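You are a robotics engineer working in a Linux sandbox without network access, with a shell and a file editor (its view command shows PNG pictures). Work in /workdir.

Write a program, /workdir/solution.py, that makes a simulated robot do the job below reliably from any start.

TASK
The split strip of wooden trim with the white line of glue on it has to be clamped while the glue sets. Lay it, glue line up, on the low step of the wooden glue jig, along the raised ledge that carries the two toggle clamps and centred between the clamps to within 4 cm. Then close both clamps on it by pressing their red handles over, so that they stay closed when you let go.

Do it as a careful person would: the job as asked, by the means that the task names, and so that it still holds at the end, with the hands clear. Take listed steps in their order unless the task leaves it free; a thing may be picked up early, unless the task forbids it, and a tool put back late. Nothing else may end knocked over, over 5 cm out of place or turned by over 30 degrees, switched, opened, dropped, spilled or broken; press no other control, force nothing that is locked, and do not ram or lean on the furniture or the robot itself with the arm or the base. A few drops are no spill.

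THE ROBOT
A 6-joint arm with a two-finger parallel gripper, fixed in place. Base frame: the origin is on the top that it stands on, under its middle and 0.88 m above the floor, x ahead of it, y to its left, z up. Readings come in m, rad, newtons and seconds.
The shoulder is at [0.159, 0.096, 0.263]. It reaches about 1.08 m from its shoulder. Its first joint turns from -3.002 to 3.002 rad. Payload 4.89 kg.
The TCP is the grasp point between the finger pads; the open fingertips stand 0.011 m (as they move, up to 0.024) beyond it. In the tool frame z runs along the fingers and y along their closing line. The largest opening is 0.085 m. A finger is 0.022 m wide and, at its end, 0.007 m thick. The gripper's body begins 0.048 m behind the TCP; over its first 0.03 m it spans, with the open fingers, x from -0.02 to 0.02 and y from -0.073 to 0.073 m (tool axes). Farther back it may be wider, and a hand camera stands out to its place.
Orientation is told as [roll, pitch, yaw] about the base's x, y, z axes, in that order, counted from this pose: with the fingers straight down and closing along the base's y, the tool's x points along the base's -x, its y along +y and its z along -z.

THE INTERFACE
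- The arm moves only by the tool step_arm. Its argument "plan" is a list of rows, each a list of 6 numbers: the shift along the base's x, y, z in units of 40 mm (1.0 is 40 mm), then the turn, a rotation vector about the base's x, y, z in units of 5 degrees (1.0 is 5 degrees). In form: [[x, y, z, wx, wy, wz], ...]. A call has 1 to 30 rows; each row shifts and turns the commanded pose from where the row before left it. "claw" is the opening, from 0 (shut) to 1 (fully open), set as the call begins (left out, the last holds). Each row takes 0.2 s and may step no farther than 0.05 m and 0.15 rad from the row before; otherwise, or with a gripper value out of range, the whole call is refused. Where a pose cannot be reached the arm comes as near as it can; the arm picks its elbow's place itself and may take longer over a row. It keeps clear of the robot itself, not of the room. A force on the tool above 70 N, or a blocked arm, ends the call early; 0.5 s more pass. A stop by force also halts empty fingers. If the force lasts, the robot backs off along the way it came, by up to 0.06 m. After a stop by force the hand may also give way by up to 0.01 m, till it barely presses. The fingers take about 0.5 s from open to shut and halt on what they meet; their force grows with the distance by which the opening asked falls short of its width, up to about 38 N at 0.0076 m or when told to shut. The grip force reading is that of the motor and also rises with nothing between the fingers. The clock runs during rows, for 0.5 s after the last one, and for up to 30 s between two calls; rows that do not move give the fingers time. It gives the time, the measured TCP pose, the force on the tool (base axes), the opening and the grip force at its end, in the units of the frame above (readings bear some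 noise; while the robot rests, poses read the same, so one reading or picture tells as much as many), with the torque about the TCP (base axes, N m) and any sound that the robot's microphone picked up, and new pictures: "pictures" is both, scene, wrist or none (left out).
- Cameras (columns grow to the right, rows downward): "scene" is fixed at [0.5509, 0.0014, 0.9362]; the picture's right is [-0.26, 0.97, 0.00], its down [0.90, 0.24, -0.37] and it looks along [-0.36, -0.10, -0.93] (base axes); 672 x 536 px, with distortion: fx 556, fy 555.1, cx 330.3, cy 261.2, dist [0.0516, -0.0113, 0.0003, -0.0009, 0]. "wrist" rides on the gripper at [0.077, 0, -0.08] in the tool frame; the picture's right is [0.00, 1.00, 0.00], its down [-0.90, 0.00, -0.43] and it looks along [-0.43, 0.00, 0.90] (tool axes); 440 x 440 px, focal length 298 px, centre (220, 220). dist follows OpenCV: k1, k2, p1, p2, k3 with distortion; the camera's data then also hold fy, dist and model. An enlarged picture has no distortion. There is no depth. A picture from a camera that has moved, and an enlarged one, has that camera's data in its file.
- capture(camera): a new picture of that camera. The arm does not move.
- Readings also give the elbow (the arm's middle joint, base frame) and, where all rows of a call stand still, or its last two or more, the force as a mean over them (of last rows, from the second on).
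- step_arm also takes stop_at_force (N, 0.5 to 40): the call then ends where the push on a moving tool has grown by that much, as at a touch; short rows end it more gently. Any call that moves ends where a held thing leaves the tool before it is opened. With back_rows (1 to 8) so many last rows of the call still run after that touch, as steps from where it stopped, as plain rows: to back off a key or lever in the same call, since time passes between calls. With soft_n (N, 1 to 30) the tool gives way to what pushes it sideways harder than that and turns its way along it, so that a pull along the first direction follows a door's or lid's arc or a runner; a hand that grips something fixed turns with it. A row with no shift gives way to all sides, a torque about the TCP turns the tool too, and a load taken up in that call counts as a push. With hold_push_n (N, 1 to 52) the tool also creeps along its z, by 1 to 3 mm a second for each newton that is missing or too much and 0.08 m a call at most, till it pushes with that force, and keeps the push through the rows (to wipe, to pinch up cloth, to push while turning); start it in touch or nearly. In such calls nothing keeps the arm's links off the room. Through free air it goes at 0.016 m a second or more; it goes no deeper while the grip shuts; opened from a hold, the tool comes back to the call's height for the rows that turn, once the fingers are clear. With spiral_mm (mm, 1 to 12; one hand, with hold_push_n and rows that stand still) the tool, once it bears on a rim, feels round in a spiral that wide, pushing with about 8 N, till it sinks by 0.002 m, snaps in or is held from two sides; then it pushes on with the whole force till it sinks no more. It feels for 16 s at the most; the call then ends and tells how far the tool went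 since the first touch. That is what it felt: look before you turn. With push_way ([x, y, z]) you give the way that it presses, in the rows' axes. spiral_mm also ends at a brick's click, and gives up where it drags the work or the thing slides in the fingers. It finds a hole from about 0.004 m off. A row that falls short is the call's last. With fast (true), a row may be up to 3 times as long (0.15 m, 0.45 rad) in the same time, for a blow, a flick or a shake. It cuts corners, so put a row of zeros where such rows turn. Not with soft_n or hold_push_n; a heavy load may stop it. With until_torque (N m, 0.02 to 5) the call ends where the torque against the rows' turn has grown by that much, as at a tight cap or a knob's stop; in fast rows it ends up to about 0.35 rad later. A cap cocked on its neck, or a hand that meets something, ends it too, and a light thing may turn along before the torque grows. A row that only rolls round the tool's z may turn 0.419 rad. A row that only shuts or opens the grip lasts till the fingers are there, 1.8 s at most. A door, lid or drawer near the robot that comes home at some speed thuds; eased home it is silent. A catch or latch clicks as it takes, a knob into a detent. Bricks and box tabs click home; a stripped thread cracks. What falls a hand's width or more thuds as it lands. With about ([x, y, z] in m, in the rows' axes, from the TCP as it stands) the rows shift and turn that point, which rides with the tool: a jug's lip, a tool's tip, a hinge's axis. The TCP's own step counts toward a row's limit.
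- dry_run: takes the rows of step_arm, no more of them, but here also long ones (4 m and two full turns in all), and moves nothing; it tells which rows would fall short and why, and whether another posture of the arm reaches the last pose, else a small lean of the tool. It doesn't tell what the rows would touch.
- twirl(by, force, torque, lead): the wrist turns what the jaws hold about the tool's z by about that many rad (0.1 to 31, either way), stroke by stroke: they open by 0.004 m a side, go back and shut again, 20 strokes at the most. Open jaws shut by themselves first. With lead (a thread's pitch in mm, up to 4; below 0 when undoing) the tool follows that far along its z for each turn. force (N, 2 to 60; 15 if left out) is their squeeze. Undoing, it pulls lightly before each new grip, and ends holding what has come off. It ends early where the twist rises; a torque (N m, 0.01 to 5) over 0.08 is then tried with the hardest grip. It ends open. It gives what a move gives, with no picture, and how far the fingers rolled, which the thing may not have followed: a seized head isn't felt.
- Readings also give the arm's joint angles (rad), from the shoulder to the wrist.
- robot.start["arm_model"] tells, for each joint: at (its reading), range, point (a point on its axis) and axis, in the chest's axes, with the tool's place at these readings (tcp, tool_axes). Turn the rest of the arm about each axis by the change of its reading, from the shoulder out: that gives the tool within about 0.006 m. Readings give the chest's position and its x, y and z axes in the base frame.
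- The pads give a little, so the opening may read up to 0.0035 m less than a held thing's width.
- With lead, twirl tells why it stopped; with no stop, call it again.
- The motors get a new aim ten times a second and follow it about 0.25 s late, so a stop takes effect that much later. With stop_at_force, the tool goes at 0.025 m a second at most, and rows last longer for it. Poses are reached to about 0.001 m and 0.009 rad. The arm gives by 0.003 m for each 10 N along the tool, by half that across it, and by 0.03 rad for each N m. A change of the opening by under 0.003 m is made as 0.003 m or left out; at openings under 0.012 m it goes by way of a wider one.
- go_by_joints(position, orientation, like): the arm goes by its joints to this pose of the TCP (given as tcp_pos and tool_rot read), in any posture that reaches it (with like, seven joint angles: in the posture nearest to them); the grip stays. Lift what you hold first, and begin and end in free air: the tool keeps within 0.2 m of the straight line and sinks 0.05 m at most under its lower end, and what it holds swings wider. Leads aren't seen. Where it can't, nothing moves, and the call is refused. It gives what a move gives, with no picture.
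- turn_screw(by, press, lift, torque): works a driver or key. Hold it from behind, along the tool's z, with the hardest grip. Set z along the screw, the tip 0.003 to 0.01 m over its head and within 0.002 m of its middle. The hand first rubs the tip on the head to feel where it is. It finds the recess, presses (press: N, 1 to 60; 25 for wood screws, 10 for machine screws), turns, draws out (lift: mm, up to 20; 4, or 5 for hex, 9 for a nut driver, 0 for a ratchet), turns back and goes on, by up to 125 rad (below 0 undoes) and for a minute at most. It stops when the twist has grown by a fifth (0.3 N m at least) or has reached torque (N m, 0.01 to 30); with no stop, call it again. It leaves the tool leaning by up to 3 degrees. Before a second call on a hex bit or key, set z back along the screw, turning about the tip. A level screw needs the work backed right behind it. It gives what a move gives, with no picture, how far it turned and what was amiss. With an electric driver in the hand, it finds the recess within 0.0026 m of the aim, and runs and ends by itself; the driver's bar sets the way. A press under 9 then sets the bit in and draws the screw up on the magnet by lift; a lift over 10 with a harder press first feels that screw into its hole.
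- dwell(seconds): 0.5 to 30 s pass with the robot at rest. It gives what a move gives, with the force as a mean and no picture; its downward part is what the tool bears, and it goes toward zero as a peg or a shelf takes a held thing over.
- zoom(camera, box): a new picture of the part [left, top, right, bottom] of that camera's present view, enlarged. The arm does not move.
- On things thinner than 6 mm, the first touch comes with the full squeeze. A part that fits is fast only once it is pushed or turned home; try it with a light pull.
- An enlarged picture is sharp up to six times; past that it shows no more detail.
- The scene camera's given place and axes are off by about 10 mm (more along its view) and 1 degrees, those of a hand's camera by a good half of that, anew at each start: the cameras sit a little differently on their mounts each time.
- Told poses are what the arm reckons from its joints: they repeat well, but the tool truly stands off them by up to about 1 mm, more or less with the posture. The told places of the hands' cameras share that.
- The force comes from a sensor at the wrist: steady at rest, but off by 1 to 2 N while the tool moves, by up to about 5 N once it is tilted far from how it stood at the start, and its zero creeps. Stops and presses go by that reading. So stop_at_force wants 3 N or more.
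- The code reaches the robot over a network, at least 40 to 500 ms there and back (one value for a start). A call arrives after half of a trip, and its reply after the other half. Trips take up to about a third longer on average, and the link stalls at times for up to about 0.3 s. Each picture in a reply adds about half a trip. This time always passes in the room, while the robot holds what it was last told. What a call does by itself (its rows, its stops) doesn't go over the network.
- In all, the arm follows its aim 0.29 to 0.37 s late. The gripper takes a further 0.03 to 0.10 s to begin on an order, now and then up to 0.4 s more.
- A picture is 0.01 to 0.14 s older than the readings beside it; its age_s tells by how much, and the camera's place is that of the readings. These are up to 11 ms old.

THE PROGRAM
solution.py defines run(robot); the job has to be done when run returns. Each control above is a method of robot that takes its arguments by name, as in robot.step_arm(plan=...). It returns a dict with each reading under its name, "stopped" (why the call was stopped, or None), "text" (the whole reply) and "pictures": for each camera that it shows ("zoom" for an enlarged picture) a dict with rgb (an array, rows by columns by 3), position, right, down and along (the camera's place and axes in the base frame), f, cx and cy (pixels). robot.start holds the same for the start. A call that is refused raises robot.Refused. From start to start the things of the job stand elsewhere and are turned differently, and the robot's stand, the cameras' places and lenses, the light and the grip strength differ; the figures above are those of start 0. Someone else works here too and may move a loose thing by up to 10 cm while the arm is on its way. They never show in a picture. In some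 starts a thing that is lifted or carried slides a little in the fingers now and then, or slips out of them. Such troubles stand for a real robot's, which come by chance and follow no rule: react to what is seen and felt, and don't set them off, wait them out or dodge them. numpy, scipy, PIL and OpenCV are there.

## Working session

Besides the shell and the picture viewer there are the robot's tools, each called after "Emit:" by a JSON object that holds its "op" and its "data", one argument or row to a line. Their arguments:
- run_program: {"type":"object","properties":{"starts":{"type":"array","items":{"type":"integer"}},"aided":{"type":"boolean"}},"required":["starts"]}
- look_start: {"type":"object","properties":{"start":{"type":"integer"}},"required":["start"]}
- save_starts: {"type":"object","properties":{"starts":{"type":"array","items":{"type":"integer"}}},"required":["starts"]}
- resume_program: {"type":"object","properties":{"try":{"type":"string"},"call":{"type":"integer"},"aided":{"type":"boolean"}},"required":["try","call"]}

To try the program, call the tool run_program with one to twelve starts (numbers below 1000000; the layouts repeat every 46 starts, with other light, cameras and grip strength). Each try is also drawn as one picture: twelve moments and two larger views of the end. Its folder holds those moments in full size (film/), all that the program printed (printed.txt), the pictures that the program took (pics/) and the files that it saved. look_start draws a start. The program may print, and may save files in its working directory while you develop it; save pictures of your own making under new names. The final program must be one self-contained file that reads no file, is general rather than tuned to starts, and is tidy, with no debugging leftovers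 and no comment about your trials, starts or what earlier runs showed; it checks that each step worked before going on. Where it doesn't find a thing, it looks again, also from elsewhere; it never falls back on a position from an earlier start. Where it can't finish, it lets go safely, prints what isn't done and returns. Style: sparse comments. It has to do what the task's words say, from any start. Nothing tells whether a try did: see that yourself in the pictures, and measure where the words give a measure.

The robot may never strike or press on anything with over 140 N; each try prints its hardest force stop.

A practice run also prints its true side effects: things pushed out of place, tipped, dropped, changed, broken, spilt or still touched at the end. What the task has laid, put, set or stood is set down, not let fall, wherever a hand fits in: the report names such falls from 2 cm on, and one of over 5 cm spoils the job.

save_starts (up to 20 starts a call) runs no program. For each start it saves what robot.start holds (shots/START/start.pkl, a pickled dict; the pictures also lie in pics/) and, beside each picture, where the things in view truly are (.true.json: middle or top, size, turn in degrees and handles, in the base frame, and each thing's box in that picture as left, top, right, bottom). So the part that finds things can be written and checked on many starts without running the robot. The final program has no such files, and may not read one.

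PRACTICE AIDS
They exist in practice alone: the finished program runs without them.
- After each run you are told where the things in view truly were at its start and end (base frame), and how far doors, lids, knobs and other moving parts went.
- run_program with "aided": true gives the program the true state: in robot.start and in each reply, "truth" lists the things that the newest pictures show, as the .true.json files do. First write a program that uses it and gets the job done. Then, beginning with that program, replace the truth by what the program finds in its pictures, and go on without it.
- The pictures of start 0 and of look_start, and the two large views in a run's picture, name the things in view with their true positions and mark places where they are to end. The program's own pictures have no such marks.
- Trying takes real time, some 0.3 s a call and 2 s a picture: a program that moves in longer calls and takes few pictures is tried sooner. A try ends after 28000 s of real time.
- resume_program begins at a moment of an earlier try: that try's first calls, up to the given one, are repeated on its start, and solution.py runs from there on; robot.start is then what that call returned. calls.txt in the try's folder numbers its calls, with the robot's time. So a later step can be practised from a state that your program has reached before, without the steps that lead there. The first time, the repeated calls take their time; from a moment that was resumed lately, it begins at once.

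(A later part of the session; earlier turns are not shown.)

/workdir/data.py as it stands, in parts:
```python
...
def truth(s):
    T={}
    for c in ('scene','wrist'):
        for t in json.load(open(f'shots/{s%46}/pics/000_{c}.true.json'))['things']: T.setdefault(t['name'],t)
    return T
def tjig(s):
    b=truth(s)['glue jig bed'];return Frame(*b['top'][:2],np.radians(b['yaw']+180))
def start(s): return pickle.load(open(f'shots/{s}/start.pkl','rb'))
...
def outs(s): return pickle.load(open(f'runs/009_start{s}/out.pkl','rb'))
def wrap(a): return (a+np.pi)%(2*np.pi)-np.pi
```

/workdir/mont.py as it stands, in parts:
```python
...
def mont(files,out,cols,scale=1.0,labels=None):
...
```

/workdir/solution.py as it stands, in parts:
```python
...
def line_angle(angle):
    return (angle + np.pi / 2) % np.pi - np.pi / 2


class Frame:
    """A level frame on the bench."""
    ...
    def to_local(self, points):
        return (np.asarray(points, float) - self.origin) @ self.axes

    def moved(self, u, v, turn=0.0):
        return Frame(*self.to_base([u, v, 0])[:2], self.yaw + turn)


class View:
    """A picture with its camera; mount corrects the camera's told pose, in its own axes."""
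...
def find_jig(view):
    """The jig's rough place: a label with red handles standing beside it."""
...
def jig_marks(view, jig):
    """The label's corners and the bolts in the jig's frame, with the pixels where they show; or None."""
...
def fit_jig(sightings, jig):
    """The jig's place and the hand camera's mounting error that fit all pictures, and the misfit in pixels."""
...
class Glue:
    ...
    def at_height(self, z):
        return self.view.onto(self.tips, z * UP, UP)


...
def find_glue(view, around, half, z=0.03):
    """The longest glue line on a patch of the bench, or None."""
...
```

```bash
cd /workdir && ls && cat build.sh && cat src/a_head.py && cat src/b_see.py
```

```text
build.sh
cal.pkl
data.py
geo.py
mont.py
pics
runs
shots
solution.py
src
start0
summ.py
t1.py
t2.py
vis.py
#!/bin/bash
cd /workdir; cat src/[a-e]_*.py "$@" > solution.py; python3 -c "import solution"
"""Lays the glued trim on the glue jig and closes both toggle clamps on it.

Jig frame: origin on the bench under the trim's place, u along the ledge, v from the ledge across the low step.
"""
import cv2
import numpy as np
from scipy import ndimage
from scipy.optimize import least_squares
from scipy.spatial.transform import Rotation

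UP = np.array([0.0, 0.0, 1.0])
HAND_DOWN = np.diag([-1.0, 1.0, -1.0])
FULL_GAP = 0.085
ARM_FOOT = np.array([0.06, 0.0, 0.0])
PLATE_FRONT, PLATE_SIDE = 0.155, 0.14

JIG_HALF = 0.20
STEP_TOP, STEP_FRONT = 0.018, 0.055
LEDGE_TOP, LEDGE_FRONT, LEDGE_BACK = 0.040, -0.035, -0.145
LABEL_V, LABEL_SIZE = -0.090, np.array([0.090, 0.040])
CORNER_SIGNS = np.array([[1, 1], [-1, 1], [-1, -1], [1, -1]])
BOLTS = np.array([[-0.18, 0.035, 0.0205], [0.18, 0.035, 0.0205]])
CLAMPS = {"left": 0.09, "right": -0.09}
PIVOT_V, PIVOT_Z = -0.080, 0.066
OPEN, SHUT = np.radians(-29.0), np.radians(51.0)

TRIM_LENGTH, TRIM_WIDTH, TRIM_HEIGHT = 0.26, 0.044, 0.022
GLUE_LENGTH, GLUE_SKEW = 0.22, 0.0635
GLUE_OFFSET = np.array([-0.010, 0.001, 0.0])


class Failed(Exception):
    pass


def unit(v):
    return v / np.linalg.norm(v)


def turned(axis, angle):
    return Rotation.from_rotvec(np.multiply(axis, angle)).as_matrix()


def line_angle(angle):
    return (angle + np.pi / 2) % np.pi - np.pi / 2


class Frame:
    """A level frame on the bench."""

    def __init__(self, x, y, yaw):
        self.origin, self.yaw, self.axes = np.array([x, y, 0.0]), yaw, turned(UP, yaw)

    def to_base(self, points):
        return np.asarray(points, float) @ self.axes.T + self.origin

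    def to_local(self, points):
        return (np.asarray(points, float) - self.origin) @ self.axes

    def moved(self, u, v, turn=0.0):
        return Frame(*self.to_base([u, v, 0])[:2], self.yaw + turn)


class View:
    """A picture with its camera; mount corrects the camera's told pose, in its own axes."""

    def __init__(self, picture, mount=(0.0,) * 6):
        self.picture = picture
        told = Rotation.from_matrix(np.column_stack([picture[k] for k in ("right", "down", "along")]))
        self.position = picture["position"] + told.apply(np.array(mount[:3]))
        self.axes = (told * Rotation.from_rotvec(np.array(mount[3:]))).as_matrix()

    def pixels(self, points):
        c = self.picture
        p = (np.asarray(points, float) - self.position) @ self.axes
        depth = np.maximum(p[..., 2], 1e-3)
        x, y = np.clip(p[..., 0] / depth, -1.5, 1.5), np.clip(p[..., 1] / depth, -1.5, 1.5)
        k1, k2, p1, p2, k3 = c.get("dist", np.zeros(5))
        r2 = x * x + y * y
        gain = 1 + r2 * (k1 + r2 * (k2 + r2 * k3))
        x, y = (x * gain + 2 * p1 * x * y + p2 * (r2 + 2 * x * x),
                y * gain + 2 * p2 * x * y + p1 * (r2 + 2 * y * y))
        return np.stack([c["cx"] - 0.5 + c["f"] * x, c["cy"] - 0.5 + c.get("fy", c["f"]) * y], -1)

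    def colours(self, points):
        uv = self.pixels(points).astype(np.float32)
        return cv2.remap(self.picture["rgb"].astype(np.float32), uv[..., 0], uv[..., 1], cv2.INTER_LINEAR)

    def plan(self, frame, z, half, pitch):
        """The picture laid out on a level patch: its colours and the points they belong to."""
        u, v = np.meshgrid(*(np.arange(-h, h + pitch / 2, pitch) for h in half))
        points = frame.to_base(np.stack([u, v, np.full_like(u, z)], -1))
        return self.colours(points), points

    def onto(self, points, anchor, normal):
        """Slides points along their lines of sight onto a plane."""
        rays = points - self.position
        return self.position + rays * ((anchor - self.position) @ normal / (rays @ normal))[..., None]


def paleness(rgb):
    return np.log((rgb[..., 2] + 8) / (rgb[..., 0] + 8))


def is_red(rgb):
    r, g, b = np.moveaxis(rgb, -1, 0)
    return (r > 1.9 * g + 8) & (r > 1.9 * b) & (g < 1.6 * b + 8)


def is_wood(rgb):
    r, g, b = np.moveaxis(rgb, -1, 0)
    return (r > 1.05 * g) & (r > 1.3 * b) & (g > 1.06 * b) & (r > 25)


def handle_point(u, angle, radius):
    return np.array([u, PIVOT_V + radius * np.sin(angle), PIVOT_Z + radius * np.cos(angle)])


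def handle_redness(view, jig, u, angle):
    """The share of the red grip that shows red if the handle stands at that angle."""
    points = [[handle_point(u + du, angle, r) for r in np.linspace(0.095, 0.14, 10)] for du in (-0.004, 0, 0.004)]
    return is_red(view.colours(jig.to_base(points))).mean()


def find_labels(view, around, half):
    """Pale rectangles of the label's size at the ledge's height, the best first."""
    pitch = 0.0015
    rgb, _ = view.plan(around, LEDGE_TOP, half, pitch)
    pale = cv2.GaussianBlur(paleness(rgb), (0, 0), 0.8)
    pale[rgb.max(-1) < 25] = -2
    found = []
    for level in np.arange(-1.0, 0.05, 0.05):
        for contour in cv2.findContours(np.uint8(pale > level), cv2.RETR_LIST, cv2.CHAIN_APPROX_SIMPLE)[0]:
            area = cv2.contourArea(contour)
            if not 0.6 < area * pitch ** 2 / LABEL_SIZE.prod() < 1.4:
                continue
            (col, row), (a, b), angle = cv2.minAreaRect(contour)
            if a < b:
                a, b, angle = b, a, angle + 90
            misfit = np.abs(np.array([a + 1, b + 1]) * pitch / LABEL_SIZE - 1).max()
            if misfit < 0.2 and area > 0.82 * a * b:
                label = around.moved(col * pitch - half[0], row * pitch - half[1], np.radians(angle))
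                found.append((0.3 * misfit - area / (a * b), label))
    return [label for _, label in sorted(found, key=lambda f: f[0])]


def label_corners(view, label):
    """The label's corners from its four edges, or None where an edge is not straight."""
    corners = label.to_base(np.column_stack([CORNER_SIGNS * LABEL_SIZE / 2, np.full(4, LEDGE_TOP)]))
    along = np.linspace(0.12, 0.88, 24)
    for reach in (0.006, 0.004):
        across = np.linspace(-reach, reach, 41)
        lines = []
        for a, b in zip(corners, np.roll(corners, -1, 0)):
            out = unit(np.cross(b - a, UP))
            blue = view.colours(a + along[:, None, None] * (b - a) + across[:, None] * out)[..., 2]
            fall = -ndimage.gaussian_filter(blue, (1.0, 2.0), order=(0, 1), mode="nearest")
            weight = np.maximum(fall - 0.6 * fall.max(1, keepdims=True), 0) + 1e-9
            edge = weight @ across / weight.sum(1)
            slope, shift = np.polyfit(along, edge, 1)
            if np.std(edge - slope * along) > 0.0007:
                return None
            lines.append(np.cross([*(a + shift * out)[:2], 1], [*(b + (shift + slope) * out)[:2], 1]))
        meet = np.cross(np.roll(lines, 1, 0), lines)
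        corners = np.column_stack([meet[:, :2] / meet[:, 2:], np.full(4, LEDGE_TOP)])
    return corners


def jig_from_corners(corners):
    along = CORNER_SIGNS[:, 0] @ corners
    return Frame(*corners.mean(0)[:2], np.arctan2(along[1], along[0])).moved(0, -LABEL_V)


def find_jig(view):
    """The jig's rough place: a label with red handles standing beside it."""
    best, most = None, 0.6
    for label in find_labels(view, Frame(0.2, 0.0, 0.0), (0.8, 0.8))[:12]:
        for turn in (0.0, np.pi):
            corners = label_corners(view, label.moved(0, 0, turn))
            jig = label.moved(0, 0, turn).moved(0, -LABEL_V) if corners is None else jig_from_corners(corners)
            score = sum(max(handle_redness(view, jig, u + du, OPEN) for du in (-0.006, 0, 0.006))
                        for u in CLAMPS.values())
            if score > most + 0.1:
                best, most = jig, score
    return best


def find_bolt(view, jig, bolt):
    pitch = 0.0005
    rgb, points = view.plan(jig.moved(*bolt[:2]), bolt[2], (0.017, 0.017), pitch)
    pale = cv2.GaussianBlur(paleness(rgb), (0, 0), 1.0)
    pale -= np.median(pale)
    blob = cv2.GaussianBlur(pale, (0, 0), 5)[14:-14, 14:-14]
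    row, col = np.add(np.unravel_index(blob.argmax(), blob.shape), 14)
    parts = ndimage.label(pale > 0.5 * blob.max())[0]
    head = points[ndimage.binary_fill_holes(parts == parts[row, col])]
    if blob.max() < 0.15 or not 0.6e-4 < len(head) * pitch ** 2 < 2.6e-4 or head.std(0).max() > 0.0055:
        return None
    return head.mean(0)


def jig_marks(view, jig):
    """The label's corners and the bolts in the jig's frame, with the pixels where they show; or None."""
    for label in find_labels(view, jig.moved(0, LABEL_V), (0.11, 0.085))[:4]:
        turn = line_angle(label.yaw - jig.yaw)
        corners = label_corners(view, Frame(*label.origin[:2], jig.yaw + turn))
        if corners is None or abs(turn) > 0.2:
            continue
        marks = [[u, LABEL_V + v, LEDGE_TOP] for u, v in CORNER_SIGNS * LABEL_SIZE / 2]
        seen = list(corners)
        for bolt in BOLTS:
            head = find_bolt(view, jig_from_corners(corners), bolt)
            if head is not None:
                marks.append(bolt)
                seen.append(head)
        return np.array(marks), view.pixels(seen)
    return None


def fit_jig(sightings, jig):
    """The jig's place and the hand camera's mounting error that fit all pictures, and the misfit in pixels."""
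    def errors(x):
        rows = [x[3:6] / 0.005, x[6:9] / 0.008]
        for picture, marks, pixels in sightings:
            rows.append((View(picture, x[3:]).pixels(Frame(*x[:3]).to_base(marks)) - pixels).ravel() / 0.5)
        return np.concatenate(rows)

    fit = least_squares(errors, np.r_[jig.origin[:2], jig.yaw, np.zeros(6)], loss="soft_l1", x_scale=0.003)
    return Frame(*fit.x[:3]), fit.x[3:], 0.5 * np.percentile(np.abs(fit.fun[6:]), 80)


class Glue:
    """A glue line as one view shows it at an assumed height; true_ends tells which tips are not merely hidden."""

    def __init__(self, view, tips, true_ends, seen):
        self.view, self.tips, self.true_ends, self.seen = view, tips, true_ends, seen

    def at_height(self, z):
        return self.view.onto(self.tips, z * UP, UP)


def trace_glue(view, seed, z):
    """Follows a pale line with wood on both sides from a seed frame."""
    pitch, reach = 0.001, 0.25
    for _ in range(3):
        rgb = cv2.blur(view.plan(seed, z, (reach, 0.014), pitch)[0], (3, 1))
        tone = np.log(rgb + 10)
        every = np.arange(rgb.shape[1])
        peak = 11 + cv2.GaussianBlur(tone[..., 2], (0, 0), 1.0)[11:18].argmax(0)
        left, right = (tone[peak + side * np.arange(6, 9)[:, None], every].mean(0) for side in (-1, 1))
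        beside = np.maximum(left, right)
        rise = tone[peak, every] - beside
        on = (rise[:, 2] > 0.16) & (rise[:, 2] > rise[:, 0] + 0.06) & (np.abs(left - right).max(1) < 0.25)
        if on.sum() < 30:
            return None
        runs, count = ndimage.label(on & (rise[:, 2] > 0.4 * np.median(rise[on, 2])))
        span = int(1.12 * GLUE_LENGTH / pitch)
        first = np.convolve(runs > 0, np.ones(span), "valid").argmax()
        wood = is_wood(np.exp(left) - 10) & is_wood(np.exp(right) - 10)
        good = np.bincount((runs * wood)[first:first + span], minlength=count + 1) >= 18
        cols = np.flatnonzero(good[runs] & (runs > 0))
        if len(cols) < 30:
            return None
        rows = peak[cols] + np.arange(-4, 5)[:, None]
        blue = rgb[rows, cols, 2]
        weight = np.maximum(blue - 0.5 * (blue.max(0) + np.exp(beside[cols, 2]) - 10), 0) + 1e-9
        offset = ((weight * rows).sum(0) / weight.sum(0) - 14) * pitch
        along = cols * pitch - reach
        slope, shift = np.polyfit(along, offset, 1)
        tips = seed.to_base([[u, shift + slope * u, z] for u in along[[0, -1]]])
        seed = Frame(*tips.mean(0)[:2], seed.yaw + np.arctan(slope))
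    if np.std(offset - slope * along) > 0.0007 or np.ptp(along) > 1.14 * GLUE_LENGTH:
        return None
    true_ends = []
    for end, way in ((cols[0], -1), (cols[-1], 1)):
        beyond = tone[13:16, np.clip(end + 4 * way, 0, every[-1])].mean(0) - 0.5 * (left[end] + right[end])
        true_ends.append(np.abs(beyond).max() < min(0.25, 0.55 * rise[end - 4 * way, 2]))
    return Glue(view, tips, true_ends, len(cols) * pitch)


def find_glue(view, around, half, z=0.03):
    """The longest glue line on a patch of the bench, or None."""
    rgb, points = view.plan(around, z, half, 0.001)
    blue = cv2.GaussianBlur(np.log(rgb[..., 2] + 10), (0, 0), 1.0)
    ridge = cv2.morphologyEx(blue, cv2.MORPH_TOPHAT, cv2.getStructuringElement(cv2.MORPH_ELLIPSE, (11, 11)))
    parts, _ = ndimage.label((ridge > 0.2) & is_wood(cv2.medianBlur(np.uint8(rgb), 15)), np.ones((3, 3)))
    seeds = []
    for k, box in enumerate(ndimage.find_objects(parts), 1):
        xy = points[box][parts[box] == k][:, :2]
        if len(xy) > 60:
            spread, axes = np.linalg.eigh(np.cov(xy.T))
            if spread[1] > 0.009 ** 2 and spread[0] < 0.003 ** 2:
                seeds.append((spread[1], Frame(*xy.mean(0), np.arctan2(axes[1, 1], axes[0, 1]))))
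    lines = [trace_glue(view, seed, z) for _, seed in sorted(seeds, key=lambda s: -s[0])[:15]]
    return max((line for line in lines if line and line.seen > 0.09), key=lambda line: line.seen, default=None)
```

```bash
cd /workdir && cat src/c_arm.py && cat src/x_drop.py && cat data.py && cat t2.py && cat mont.py
```

```text
def tip_reach(gap):
    """How far the fingertips stand beyond the TCP at that opening."""
    return np.sqrt(0.0572 ** 2 - (gap / 2 - 0.005) ** 2) - 0.033


def hand_axes(axes, lean=0.0, roll=0.0):
    """The hand over a frame, closing along its y, its top leaning toward x and rolled toward -y."""
    return axes @ Rotation.from_euler("xy", [roll, lean]).as_matrix() @ HAND_DOWN


class Arm:
    """Moves the tool through poses, each a pair of the TCP's position and the tool's axes."""

    def __init__(self, robot):
        self.robot, self.state = robot, robot.start

    @property
    def pose(self):
        return np.array(self.state["tcp_pos"]), Rotation.from_euler("xyz", self.state["tool_rot"]).as_matrix() @ HAND_DOWN

    @property
    def gap(self):
        return self.state["finger_gap"]

    def rows(self, poses, step, turn):
        rows, (position, axes) = [], self.pose
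        for goal, goal_axes in poses:
            shift, spin = goal - position, Rotation.from_matrix(goal_axes @ axes.T).as_rotvec()
            count = int(max(np.linalg.norm(shift) / step, np.linalg.norm(spin) / turn)) + 1
            rows += [[*(shift / 0.04 / count), *(np.degrees(spin) / 5 / count)]] * count
            position, axes = goal, goal_axes
        return rows

    def reaches(self, *poses):
        rows = self.rows(poses, 0.1, 0.6)
        return len(rows) <= 30 and "would fall short" not in self.robot.dry_run(plan=rows)

    def move(self, *poses, step=0.035, touch=None, gap=None):
        """Tells whether the tool got to the last pose without a stop."""
        options = {} if touch is None else {"stop_at_force": touch}
        if gap is not None:
            options["claw"] = gap / FULL_GAP
        rows = self.rows(poses, step, 0.12) + [[0.0] * 6]
        for first in range(0, len(rows), 30):
            self.state = self.robot.step_arm(plan=rows[first:first + 30], pictures="none", **options)
            options.pop("claw", None)
            if self.state["stopped"] or "out of reach" in self.state["text"]:
                return False
        return True

    def shift(self, by, **options):
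        position, axes = self.pose
        return self.move((position + by, axes), **options)

    def grip(self, gap):
        self.state = self.robot.step_arm(plan=[[0.0] * 6] * 2, claw=gap / FULL_GAP, pictures="none")

    def picture(self, camera):
        return self.robot.capture(camera=camera)["pictures"][camera]


import pickle
def run(robot):
    arm=Arm(robot)
    def tr(r): return [t for t in r['truth'] if 'trim' in t['name']][0]
    bed=[t for t in robot.start['truth'] if 'bed' in t['name']][0]
    jig=Frame(*bed['top'][:2],np.radians(bed['yaw']+180))
    out=[]
    for v,yaw,hz in DROPS:
        arm.move((jig.to_base([0.02,0.10,0.25]),hand_axes(jig.axes,0.25)),gap=0.085)
        t=tr(robot.capture(camera='wrist'))
        if t['tilt']>3 or abs(jig.to_local(t['centre'])[1]-0.08)<0.012: break
        F=Frame(*t['centre'][:2],jig.yaw+line_angle(np.radians(t['yaw'])-jig.yaw))
        R=hand_axes(F.axes,0.17)
        z=t['centre'][2]-0.002
        tcp=lambda p,R:p-0.0216*R[:,2]
        arm.move((tcp(F.origin+0.1*UP,R),R),gap=0.058)
        arm.move((tcp(F.origin+z*UP,R),R),step=0.01,touch=8)
        arm.grip(0)
        arm.move((tcp(F.origin+(0.009+hz)*UP,R),R),step=0.01)
        G=jig.moved(0,v,np.radians(yaw));R=hand_axes(G.axes,0.17)
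        arm.move((tcp(G.origin+(0.009+hz)*UP,R),R),step=0.02)
        arm.grip(0.085)
        arm.move((jig.to_base([0.05,v,0.22]),hand_axes(G.axes,0.3)))
        r=robot.capture(camera='wrist');t=tr(r)
        print('drop',v,yaw,hz,'->',jig.to_local(t['centre']).round(3),t['yaw'],t['tilt'])
        out.append(r)
    pickle.dump(out,open('out.pkl','wb'))
import json,pickle,numpy as np
from vis import Frame
def truth(s):
    T={}
    for c in ('scene','wrist'):
        for t in json.load(open(f'shots/{s%46}/pics/000_{c}.true.json'))['things']: T.setdefault(t['name'],t)
    return T
def tjig(s):
    b=truth(s)['glue jig bed'];return Frame(*b['top'][:2],np.radians(b['yaw']+180))
def start(s): return pickle.load(open(f'shots/{s}/start.pkl','rb'))
S=[1,2,4,6,8,11,14,18,22,24,33,45]
def outs(s): return pickle.load(open(f'runs/009_start{s}/out.pkl','rb'))
def wrap(a): return (a+np.pi)%(2*np.pi)-np.pi
from vis import *;from data import *;import time
cal=pickle.load(open('cal.pkl','rb'))
def rep(gl,t):
    F=Frame(*t['centre'][:2],np.radians(t['yaw']));o=[];last=None
    for g in gl:
        l=F.to_local(g.frame.origin)*1000;a=np.degrees((g.frame.yaw-F.yaw+np.pi/2)%np.pi-np.pi/2)
        if last is not None and np.abs(l-last).max()<3: continue
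        last=l
        o.append('%.0f,%.1f,%.1f sp%.0f sn%.0f %s'%(l[0],l[1],a,g.span*1000,g.seen*1000,''.join('E' if e else '-' for e in g.ends)))
    return ' & '.join(o)
t0=time.time()
for s in range(46):
    st=start(s)
    print(s,' | '.join(rep(find_glue(View(st['pictures'][c]),tjig(s).moved(-0.05,0.08),(0.4,0.3),0.022),truth(s)['split pine trim']) for c in ('scene',)),end=';  ')
print(time.time()-t0)
for s in S:
    o=outs(s);t=[x for x in o[4]['truth'] if 'trim' in x['name']][0]
    print(s,' | '.join(rep(find_glue(View(o[k]['pictures']['wrist'],cal[s][1]),tjig(s).moved(-0.05,0.08),(0.4,0.3),0.022),t) for k in (0,1,4,5)))
import sys,cv2,numpy as np
def mont(files,out,cols,scale=1.0,labels=None):
    ims=[cv2.imread(f) if isinstance(f,str) else f for f in files]
    ims=[cv2.resize(i,None,fx=scale,fy=scale,interpolation=cv2.INTER_AREA if scale<1 else cv2.INTER_CUBIC) for i in ims]
    h=max(i.shape[0] for i in ims);w=max(i.shape[1] for i in ims)
    rows=(len(ims)+cols-1)//cols
    M=np.zeros((rows*h,cols*w,3),np.uint8)
    for k,i in enumerate(ims):
        r,c=divmod(k,cols);M[r*h:r*h+i.shape[0],c*w:c*w+i.shape[1]]=i
        if labels: cv2.putText(M,str(labels[k]),(c*w+3,r*h+16),0,0.55,(0,255,255),2)
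    cv2.imwrite(out,M)
```

View /workdir/start0/pics/000_scene.png

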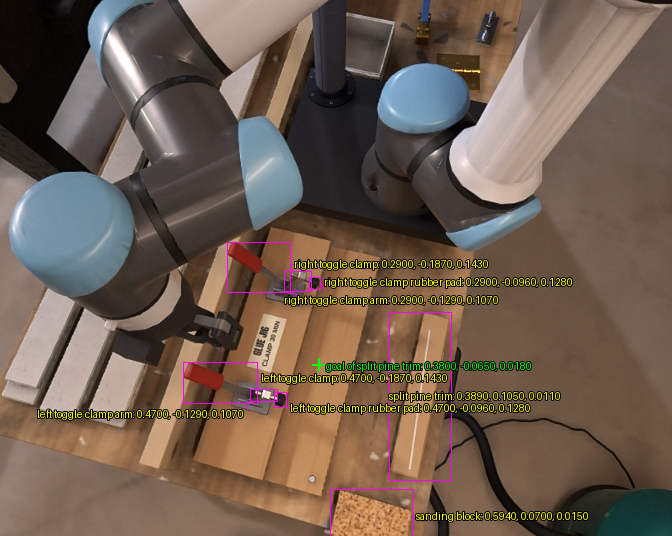

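```bash
cd /workdir && ./build.sh && sed -i 's/from vis import Frame/from solution import Frame/' data.py && cat > t3.py <<'EOF'
from solution import *;from data import *;import time
t0=time.time()
def rep(g,t,z=0.022):
    if g is None: return 'None'
    F=Frame(*t['centre'][:2],np.radians(t['yaw']))
    tips=F.to_local(g.at_height(z))*1000
    d=tips[1]-tips[0]
    return '%.0f,%.1f a%.1f sp%.0f sn%.0f %s'%(*tips.mean(0)[:2],np.degrees(line_angle(np.arctan2(d[1],d[0]))),np.linalg.norm(d),g.seen*1000,''.join('E' if e else '-' for e in g.true_ends))
for s in range(46):
    st=start(s);J=tjig(s);o=[]
    for c in ('scene','wrist'):
        j=find_jig(View(st['pictures'][c]))
        o.append('None' if j is None else '%.0f,%.0f,%.1f'%(*J.to_local(j.origin)[:2]*1000,np.degrees(wrap(j.yaw-J.yaw))))
    print(s,o,rep(find_glue(View(st['pictures']['scene']),J.moved(-0.05,0.08),(0.4,0.3),0.022),truth(s)['split pine trim']))
print(time.time()-t0)
for s in S:
    o=outs(s);J=tjig(s)
    sight=[]
    for k in range(4):
        m=jig_marks(View(o[k]['pictures']['wrist']),J.moved(0.01,-0.01,0.02))
        if m: sight.append((o[k]['pictures']['wrist'],*m))
    j,mount,mis=fit_jig(sight,J.moved(0.01,-0.01,0.02))
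    t=[x for x in o[4]['truth'] if 'trim' in x['name']][0]
    print(s,len(sight),'%.1f,%.1f,%.1f mis %.2f'%(*J.to_local(j.origin)[:2]*1000,np.degrees(wrap(j.yaw-J.yaw)),mis),' | '.join(rep(find_glue(View(o[k]['pictures']['wrist'],mount),J.moved(-0.05,0.08),(0.4,0.3),0.022),t) for k in (1,4,5)))
EOF
python3 t3.py
```

```text
0 ['-10,1,0.4', '2,-4,-0.3'] 1,-2.0 a3.2 sp223 sn224 EE
1 ['3,1,0.3', '3,-1,0.7'] -8,3.8 a4.2 sp224 sn225 EE
2 ['17,-19,0.1', 'None'] -5,-25.7 a3.5 sp220 sn221 EE
3 ['16,-8,-0.6', '3,-2,0.2'] -28,1.1 a2.7 sp222 sn223 EE
4 ['5,-11,0.4', '-1,1,-0.7'] -13,5.4 a4.3 sp225 sn226 EE
5 ['5,13,0.0', 'None'] -5,13.1 a4.2 sp220 sn221 EE
6 ['None', '1,4,0.9'] 10,6.6 a3.1 sp217 sn218 EE
7 ['16,4,-1.7', '6,4,-0.6'] -21,-16.8 a2.4 sp223 sn224 EE
8 ['7,5,-0.6', 'None'] -19,-2.0 a3.1 sp219 sn220 EE
9 ['4,-20,-0.8', 'None'] -6,-21.6 a3.4 sp218 sn219 EE
10 ['-9,-7,0.7', 'None'] -23,-4.4 a4.1 sp220 sn221 EE
11 ['8,-9,1.0', 'None'] -31,8.5 a4.1 sp190 sn191 EE
12 ['5,-21,0.7', '-5,-2,-0.1'] -17,13.3 a3.7 sp226 sn227 EE
13 ['-6,1,-0.5', 'None'] -4,-0.8 a3.0 sp223 sn224 EE
14 ['-7,-2,-1.3', '-2,-2,1.1'] -6,1.7 a1.9 sp221 sn222 EE
15 ['2,-16,0.1', 'None'] -7,16.5 a3.2 sp222 sn223 EE
16 ['2,-3,0.7', 'None'] -4,6.3 a4.1 sp207 sn208 E-
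17 ['-9,4,1.1', 'None'] 2,1.9 a4.7 sp220 sn221 EE
18 ['9,6,0.0', '0,-3,0.0'] 1,5.1 a4.1 sp220 sn221 EE
19 ['-9,-25,0.0', '2,8,-0.1'] -5,32.4 a3.1 sp216 sn217 EE
20 ['-5,-8,-0.3', 'None'] -14,-11.0 a3.7 sp218 sn219 EE
21 ['-12,34,0.4', '0,2,-0.4'] -6,-29.7 a3.4 sp218 sn219 EE
22 ['-2,-4,-0.1', 'None'] -13,-8.3 a3.5 sp216 sn217 EE
23 ['-9,-22,0.1', 'None'] 6,22.3 a4.0 sp218 sn219 EE
24 ['-0,-14,-0.3', 'None'] -14,7.8 a3.3 sp213 sn214 E-
25 ['15,14,0.5', '-10,4,-0.1'] 2,15.9 a4.5 sp218 sn219 EE
26 ['18,-10,0.2', 'None'] 15,-6.2 a4.4 sp216 sn217 EE
27 ['None', '5,-7,0.6'] -68,-17.4 a3.9 sp116 sn117 E-
28 ['-5,-4,-0.5', 'None'] -11,-8.0 a2.6 sp216 sn217 EE
29 ['-0,-1,-0.1', '-13,8,0.2'] -10,1.6 a3.9 sp222 sn223 EE
30 ['-18,-8,0.6', '-10,2,0.6'] -30,-3.1 a4.0 sp220 sn221 EE
31 ['None', '5,-6,-0.2'] 20,0.2 a2.0 sp162 sn163 E-
32 ['-0,-24,-0.0', 'None'] -10,-21.4 a3.5 sp220 sn221 EE
33 ['9,-13,-0.4', '6,-3,0.1'] -16,15.9 a3.5 sp220 sn221 EE
34 ['-5,-4,-0.4', '5,0,-0.5'] 2,9.1 a3.6 sp204 sn205 E-
35 ['-1,4,-0.3', '-12,11,0.0'] -8,-4.1 a3.7 sp222 sn223 EE
36 ['-13,2,-0.9', '-1,1,-0.7'] 0,-3.1 a3.0 sp220 sn221 EE
37 ['-16,14,-0.9', '-3,3,0.8'] -28,9.0 a2.6 sp220 sn221 EE
38 ['-2,10,0.3', 'None'] -8,-8.7 a3.8 sp220 sn221 EE
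39 ['-22,-5,-0.4', 'None'] -31,-9.3 a3.2 sp219 sn220 EE
40 ['-7,-2,0.6', '-1,-1,0.0'] -2,3.1 a4.2 sp220 sn221 EE
41 ['1,1,0.5', 'None'] -9,-0.1 a4.2 sp222 sn223 EE
42 ['-11,12,0.1', 'None'] -2,-12.9 a3.5 sp219 sn220 EE
43 ['None', '10,-4,0.1'] -7,6.6 a4.0 sp221 sn222 EE
44 ['-4,-0,-0.4', '-3,5,0.6'] -14,3.3 a3.1 sp222 sn223 EE
45 ['13,1,-1.3', 'None'] -25,0.5 a2.5 sp221 sn222 EE
35.49212670326233
1 4 -0.1,0.8,0.4 mis 0.29 9,2.6 a4.2 sp180 sn181 E- | -3,2.4 a4.3 sp204 sn205 E- | -2,1.9 a4.3 sp204 sn205 E-
2 4 0.2,0.7,-0.0 mis 0.28 9,2.8 a3.1 sp183 sn184 E- | -10,1.5 a3.1 sp220 sn221 EE | -11,-1.8 a3.3 sp204 sn205 E-
4 4 -0.7,0.6,0.1 mis 0.27 -9,0.6 a4.0 sp221 sn222 EE | -9,0.7 a4.0 sp220 sn221 EE | -5,0.9 a4.0 sp214 sn215 -E
6 4 0.1,0.0,0.1 mis 0.33 -9,0.6 a3.3 sp221 sn222 EE | -10,0.7 a3.3 sp220 sn221 EE | -6,1.2 a3.3 sp214 sn215 -E
8 3 0.2,0.5,0.2 mis 0.26 -10,0.7 a3.7 sp222 sn223 EE | -11,0.6 a3.7 sp220 sn221 EE | -6,1.3 a3.7 sp212 sn207 E-
11 4 -0.5,0.2,0.0 mis 0.23 -30,-0.4 a3.2 sp178 sn179 E- | -9,0.8 a3.2 sp220 sn221 E- | -8,1.2 a3.2 sp218 sn219 -E
14 3 -0.4,1.1,0.9 mis 0.25 -7,0.0 a3.8 sp221 sn222 EE | -10,-0.1 a3.8 sp221 sn222 EE | 1,1.4 a4.0 sp206 sn207 -E
18 3 -0.5,0.6,0.3 mis 0.21 -10,1.7 a4.1 sp220 sn221 EE | -10,1.5 a4.3 sp220 sn221 EE | -8,1.7 a4.3 sp216 sn208 E-
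22 4 0.5,-0.9,-0.1 mis 0.39 -9,0.4 a3.7 sp222 sn223 EE | -9,0.8 a3.6 sp220 sn221 EE | -6,0.0 a3.6 sp215 sn216 E-
24 4 -1.0,0.4,0.1 mis 0.26 -9,0.9 a3.6 sp220 sn221 EE | -9,1.2 a3.6 sp220 sn221 EE | -4,1.1 a3.6 sp213 sn214 -E
33 4 0.0,1.2,0.6 mis 0.35 -9,0.3 a4.2 sp221 sn222 EE | -10,-0.3 a4.1 sp220 sn221 EE | -6,1.2 a4.2 sp211 sn185 E-
45 4 -0.5,-0.2,0.2 mis 0.31 -10,1.2 a3.8 sp220 sn221 EE | -10,0.9 a3.8 sp220 sn221 EE | -7,1.2 a3.8 sp216 sn217 -E
```

```bash
cd /workdir && python3 - <<'EOF'
from solution import *;from data import *
for s in range(46):
    J=tjig(s);T=truth(s);t=T['split pine trim']
    l=J.to_local(t['centre']);b=T.get('sanding block')
    print(s,'J',J.origin[:2].round(3),round(np.degrees(J.yaw)%360),'trim',l[:2].round(3),round(np.degrees(line_angle(np.radians(t['yaw'])-J.yaw))),'r',round(np.linalg.norm(np.array(t['centre'][:2])-[0.06,0]),3),'blk',None if b is None else J.to_local(b['centre'])[:2].round(3), [k for k in T if not any(w in k for w in ('clamp','trim','sanding','jig'))])
EOF
```

```text
0 J [ 0.38  -0.065] 0 trim [0.009 0.17 ] 0 r 0.345 blk [0.214 0.135] []
1 J [ 0.43  -0.065] 0 trim [-0.182  0.155] 25 r 0.208 blk None []
2 J [ 0.43  -0.115] 0 trim [-0.172  0.15 ] 34 r 0.201 blk [0.213 0.135] []
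3 J [ 0.43  -0.115] 0 trim [-0.05   0.146] -20 r 0.321 blk None []
4 J [ 0.43  -0.065] 0 trim [-0.108  0.17 ] -16 r 0.282 blk None []
5 J [ 0.43  -0.065] 0 trim [-0.149  0.097] 6 r 0.223 blk None []
6 J [ 0.43  -0.065] 0 trim [-0.008  0.134] -12 r 0.369 blk None []
7 J [ 0.43  -0.065] 0 trim [-0.162  0.135] -24 r 0.219 blk None []
8 J [0.35  0.187] 45 trim [-0.054  0.098] 9 r 0.285 blk None []
9 J [ 0.43  -0.115] 0 trim [0.001 0.16 ] 0 r 0.374 blk [0.217 0.135] []
10 J [ 0.43  -0.065] 0 trim [-0.145  0.121] 18 r 0.232 blk None []
11 J [ 0.43  -0.065] 0 trim [-0.193  0.16 ] -4 r 0.201 blk None []
12 J [ 0.43  -0.065] 0 trim [-0.054  0.159] -21 r 0.33 blk [0.185 0.11 ] []
13 J [ 0.43  -0.065] 0 trim [-0.048  0.145] -20 r 0.332 blk [0.185 0.111] []
14 J [ 0.38  -0.115] 0 trim [-0.02  0.19] 0 r 0.309 blk None []
15 J [ 0.43  -0.065] 0 trim [-0.064  0.158] 14 r 0.32 blk [0.185 0.157] []
16 J [0.35  0.187] 45 trim [-0.056  0.138] 21 r 0.289 blk None []
17 J [ 0.43  -0.065] 0 trim [-0.102  0.174] -9 r 0.289 blk [0.175 0.135] []
18 J [ 0.43  -0.115] 0 trim [-0.016  0.098] 6 r 0.354 blk None []
19 J [ 0.43  -0.065] 0 trim [-0.1    0.189] -4 r 0.297 blk None []
20 J [0.35  0.187] 45 trim [-0.069  0.131] -1 r 0.275 blk None []
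21 J [ 0.43  -0.065] 0 trim [-0.071  0.104] 12 r 0.302 blk [0.21  0.135] []
22 J [ 0.43  -0.065] 0 trim [-0.008  0.145] 5 r 0.371 blk [0.2   0.135] []
23 J [ 0.43  -0.065] 0 trim [-0.105  0.121] 16 r 0.271 blk [0.218 0.135] []
24 J [ 0.43  -0.065] 0 trim [-0.127  0.198] 0 r 0.277 blk [0.185 0.111] []
25 J [ 0.43  -0.065] 0 trim [-0.08   0.136] -18 r 0.299 blk None []
26 J [ 0.43  -0.065] 0 trim [-0.143  0.133] -19 r 0.237 blk [0.201 0.135] []
27 J [ 0.43  -0.065] 0 trim [-0.101  0.112] -5 r 0.273 blk [0.185 0.159] []
28 J [ 0.43  -0.065] 0 trim [-0.126  0.177] -3 r 0.268 blk [0.185 0.15 ] []
29 J [ 0.43  -0.065] 0 trim [-0.085  0.115] 1 r 0.289 blk None []
30 J [ 0.43  -0.065] 0 trim [-0.024  0.169] 10 r 0.361 blk None []
31 J [ 0.43  -0.065] 0 trim [-0.053  0.149] 21 r 0.328 blk [0.209 0.135] []
32 J [ 0.38  -0.065] 0 trim [0.003 0.156] 0 r 0.336 blk [0.185 0.163] []
33 J [0.35  0.187] 45 trim [-0.055  0.132] 16 r 0.288 blk [0.185 0.11 ] []
34 J [0.35  0.187] 45 trim [-0.062  0.14 ] 29 r 0.283 blk None []
35 J [ 0.43  -0.065] 0 trim [-0.036  0.157] -19 r 0.346 blk None []
36 J [ 0.43  -0.065] 0 trim [-0.193  0.158] -2 r 0.2 blk None []
37 J [ 0.43  -0.065] 0 trim [-0.007  0.14 ] -19 r 0.371 blk None []
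38 J [ 0.38  -0.115] 0 trim [0.013 0.181] 1 r 0.339 blk [0.213 0.135] []
39 J [ 0.38  -0.115] 0 trim [-0.006  0.122] -9 r 0.314 blk [0.21  0.135] []
40 J [ 0.43  -0.065] 0 trim [-0.02   0.195] 0 r 0.373 blk None []
41 J [ 0.43  -0.065] 0 trim [-0.075  0.102] -4 r 0.297 blk [0.185 0.123] []
42 J [ 0.43  -0.065] 0 trim [-0.126  0.119] 15 r 0.25 blk [0.212 0.135] []
43 J [ 0.43  -0.065] 0 trim [-0.007  0.138] -27 r 0.37 blk None []
44 J [ 0.43  -0.115] 0 trim [-0.018  0.193] 1 r 0.361 blk None []
45 J [ 0.38  -0.065] 0 trim [0.028 0.096] 1 r 0.349 blk [0.215 0.135] []
```

```bash
cd /workdir && ls runs | tr '\n' ' ' | cut -c1-1500; ls runs/009_start1 runs/009_start1/pics; python3 - <<'EOF'
from solution import *;from data import *
o=outs(1);J=tjig(1)
for r in o:
    R=Rotation.from_euler('xyz',r['tool_rot']).as_matrix()
    print(J.to_local(r['tcp_pos']).round(3),np.degrees(Rotation.from_matrix(J.axes.T@R).as_euler('zyx')).round(1))
print(o[0].keys()); print(o[0]['truth'][0])
P=np.array([start(s)['tcp_pos'] for s in range(46)]);print(P.min(0),P.max(0))
P=np.array([start(s)['tool_rot'] for s in range(46)]);print(P.min(0),P.max(0))
EOF
```

```text
004_start0 005_start0 006_start2 007_start0 008_start0 009_start1 009_start11 009_start14 009_start18 009_start2 009_start22 009_start24 009_start33 009_start4 009_start45 009_start6 009_start8 010_start0 010_start22 010_start30 010_start37 010_start43 010_start9 
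runs/009_start1:
calls.txt
film
film.png
out.pkl
pics
printed.txt
solution.py

runs/009_start1/pics:
000_scene.json
000_scene.png
000_wrist.json
000_wrist.png
001_wrist.json
001_wrist.png
002_wrist.json
002_wrist.png
004_wrist.json
004_wrist.png
007_wrist.json
007_wrist.png
009_wrist.json
009_wrist.png
011_wrist.json
011_wrist.png
[-0.001 -0.04   0.29 ] [74.7 12.   0. ]
[0.021 0.029 0.32 ] [-0.1 18.   0.1]
[-0.001 -0.06   0.27 ] [-74.5  12.    0.1]
[0.03 0.04 0.16] [-0.2  8.9 -0.4]
[-0.137  0.176  0.21 ] [26.2 16.3 -8. ]
[-0.168  0.162  0.075] [26.2 16.6 -7.9]
dict_keys(['stopped', 'text', 'time_s', 'tcp_pos', 'tool_rot', 'ft_force', 'moment', 'finger_gap', 'finger_force', 'joint angles', 'elbow', "joints allow a turn about the tool's z of", 'chest position', 'chest axes', 'truth', 'pictures'])
{'name': 'split pine trim', 'centre': [0.248, 0.09, 0.011], 'size': [0.26, 0.044, 0.022], 'yaw': 25.0, 'tilt': 0, 'foot_top_z': [0.0, 0.022]}
[ 0.2405 -0.4805  0.3158] [0.6185 0.3356 0.4207]
[-0.002 -0.003 -0.002] [0.002 0.004 0.003]
```

```bash
cd /workdir && python3 - <<'EOF'
from solution import *;from data import *;from mont import mont
ims=[]
for s in (1,33):
    for r in outs(s): ims.append(r['pictures']['wrist']['rgb'][...,::-1].copy())
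mont(ims,'pics/m.png',6,0.55)
EOF
```

```text
(no output)
```

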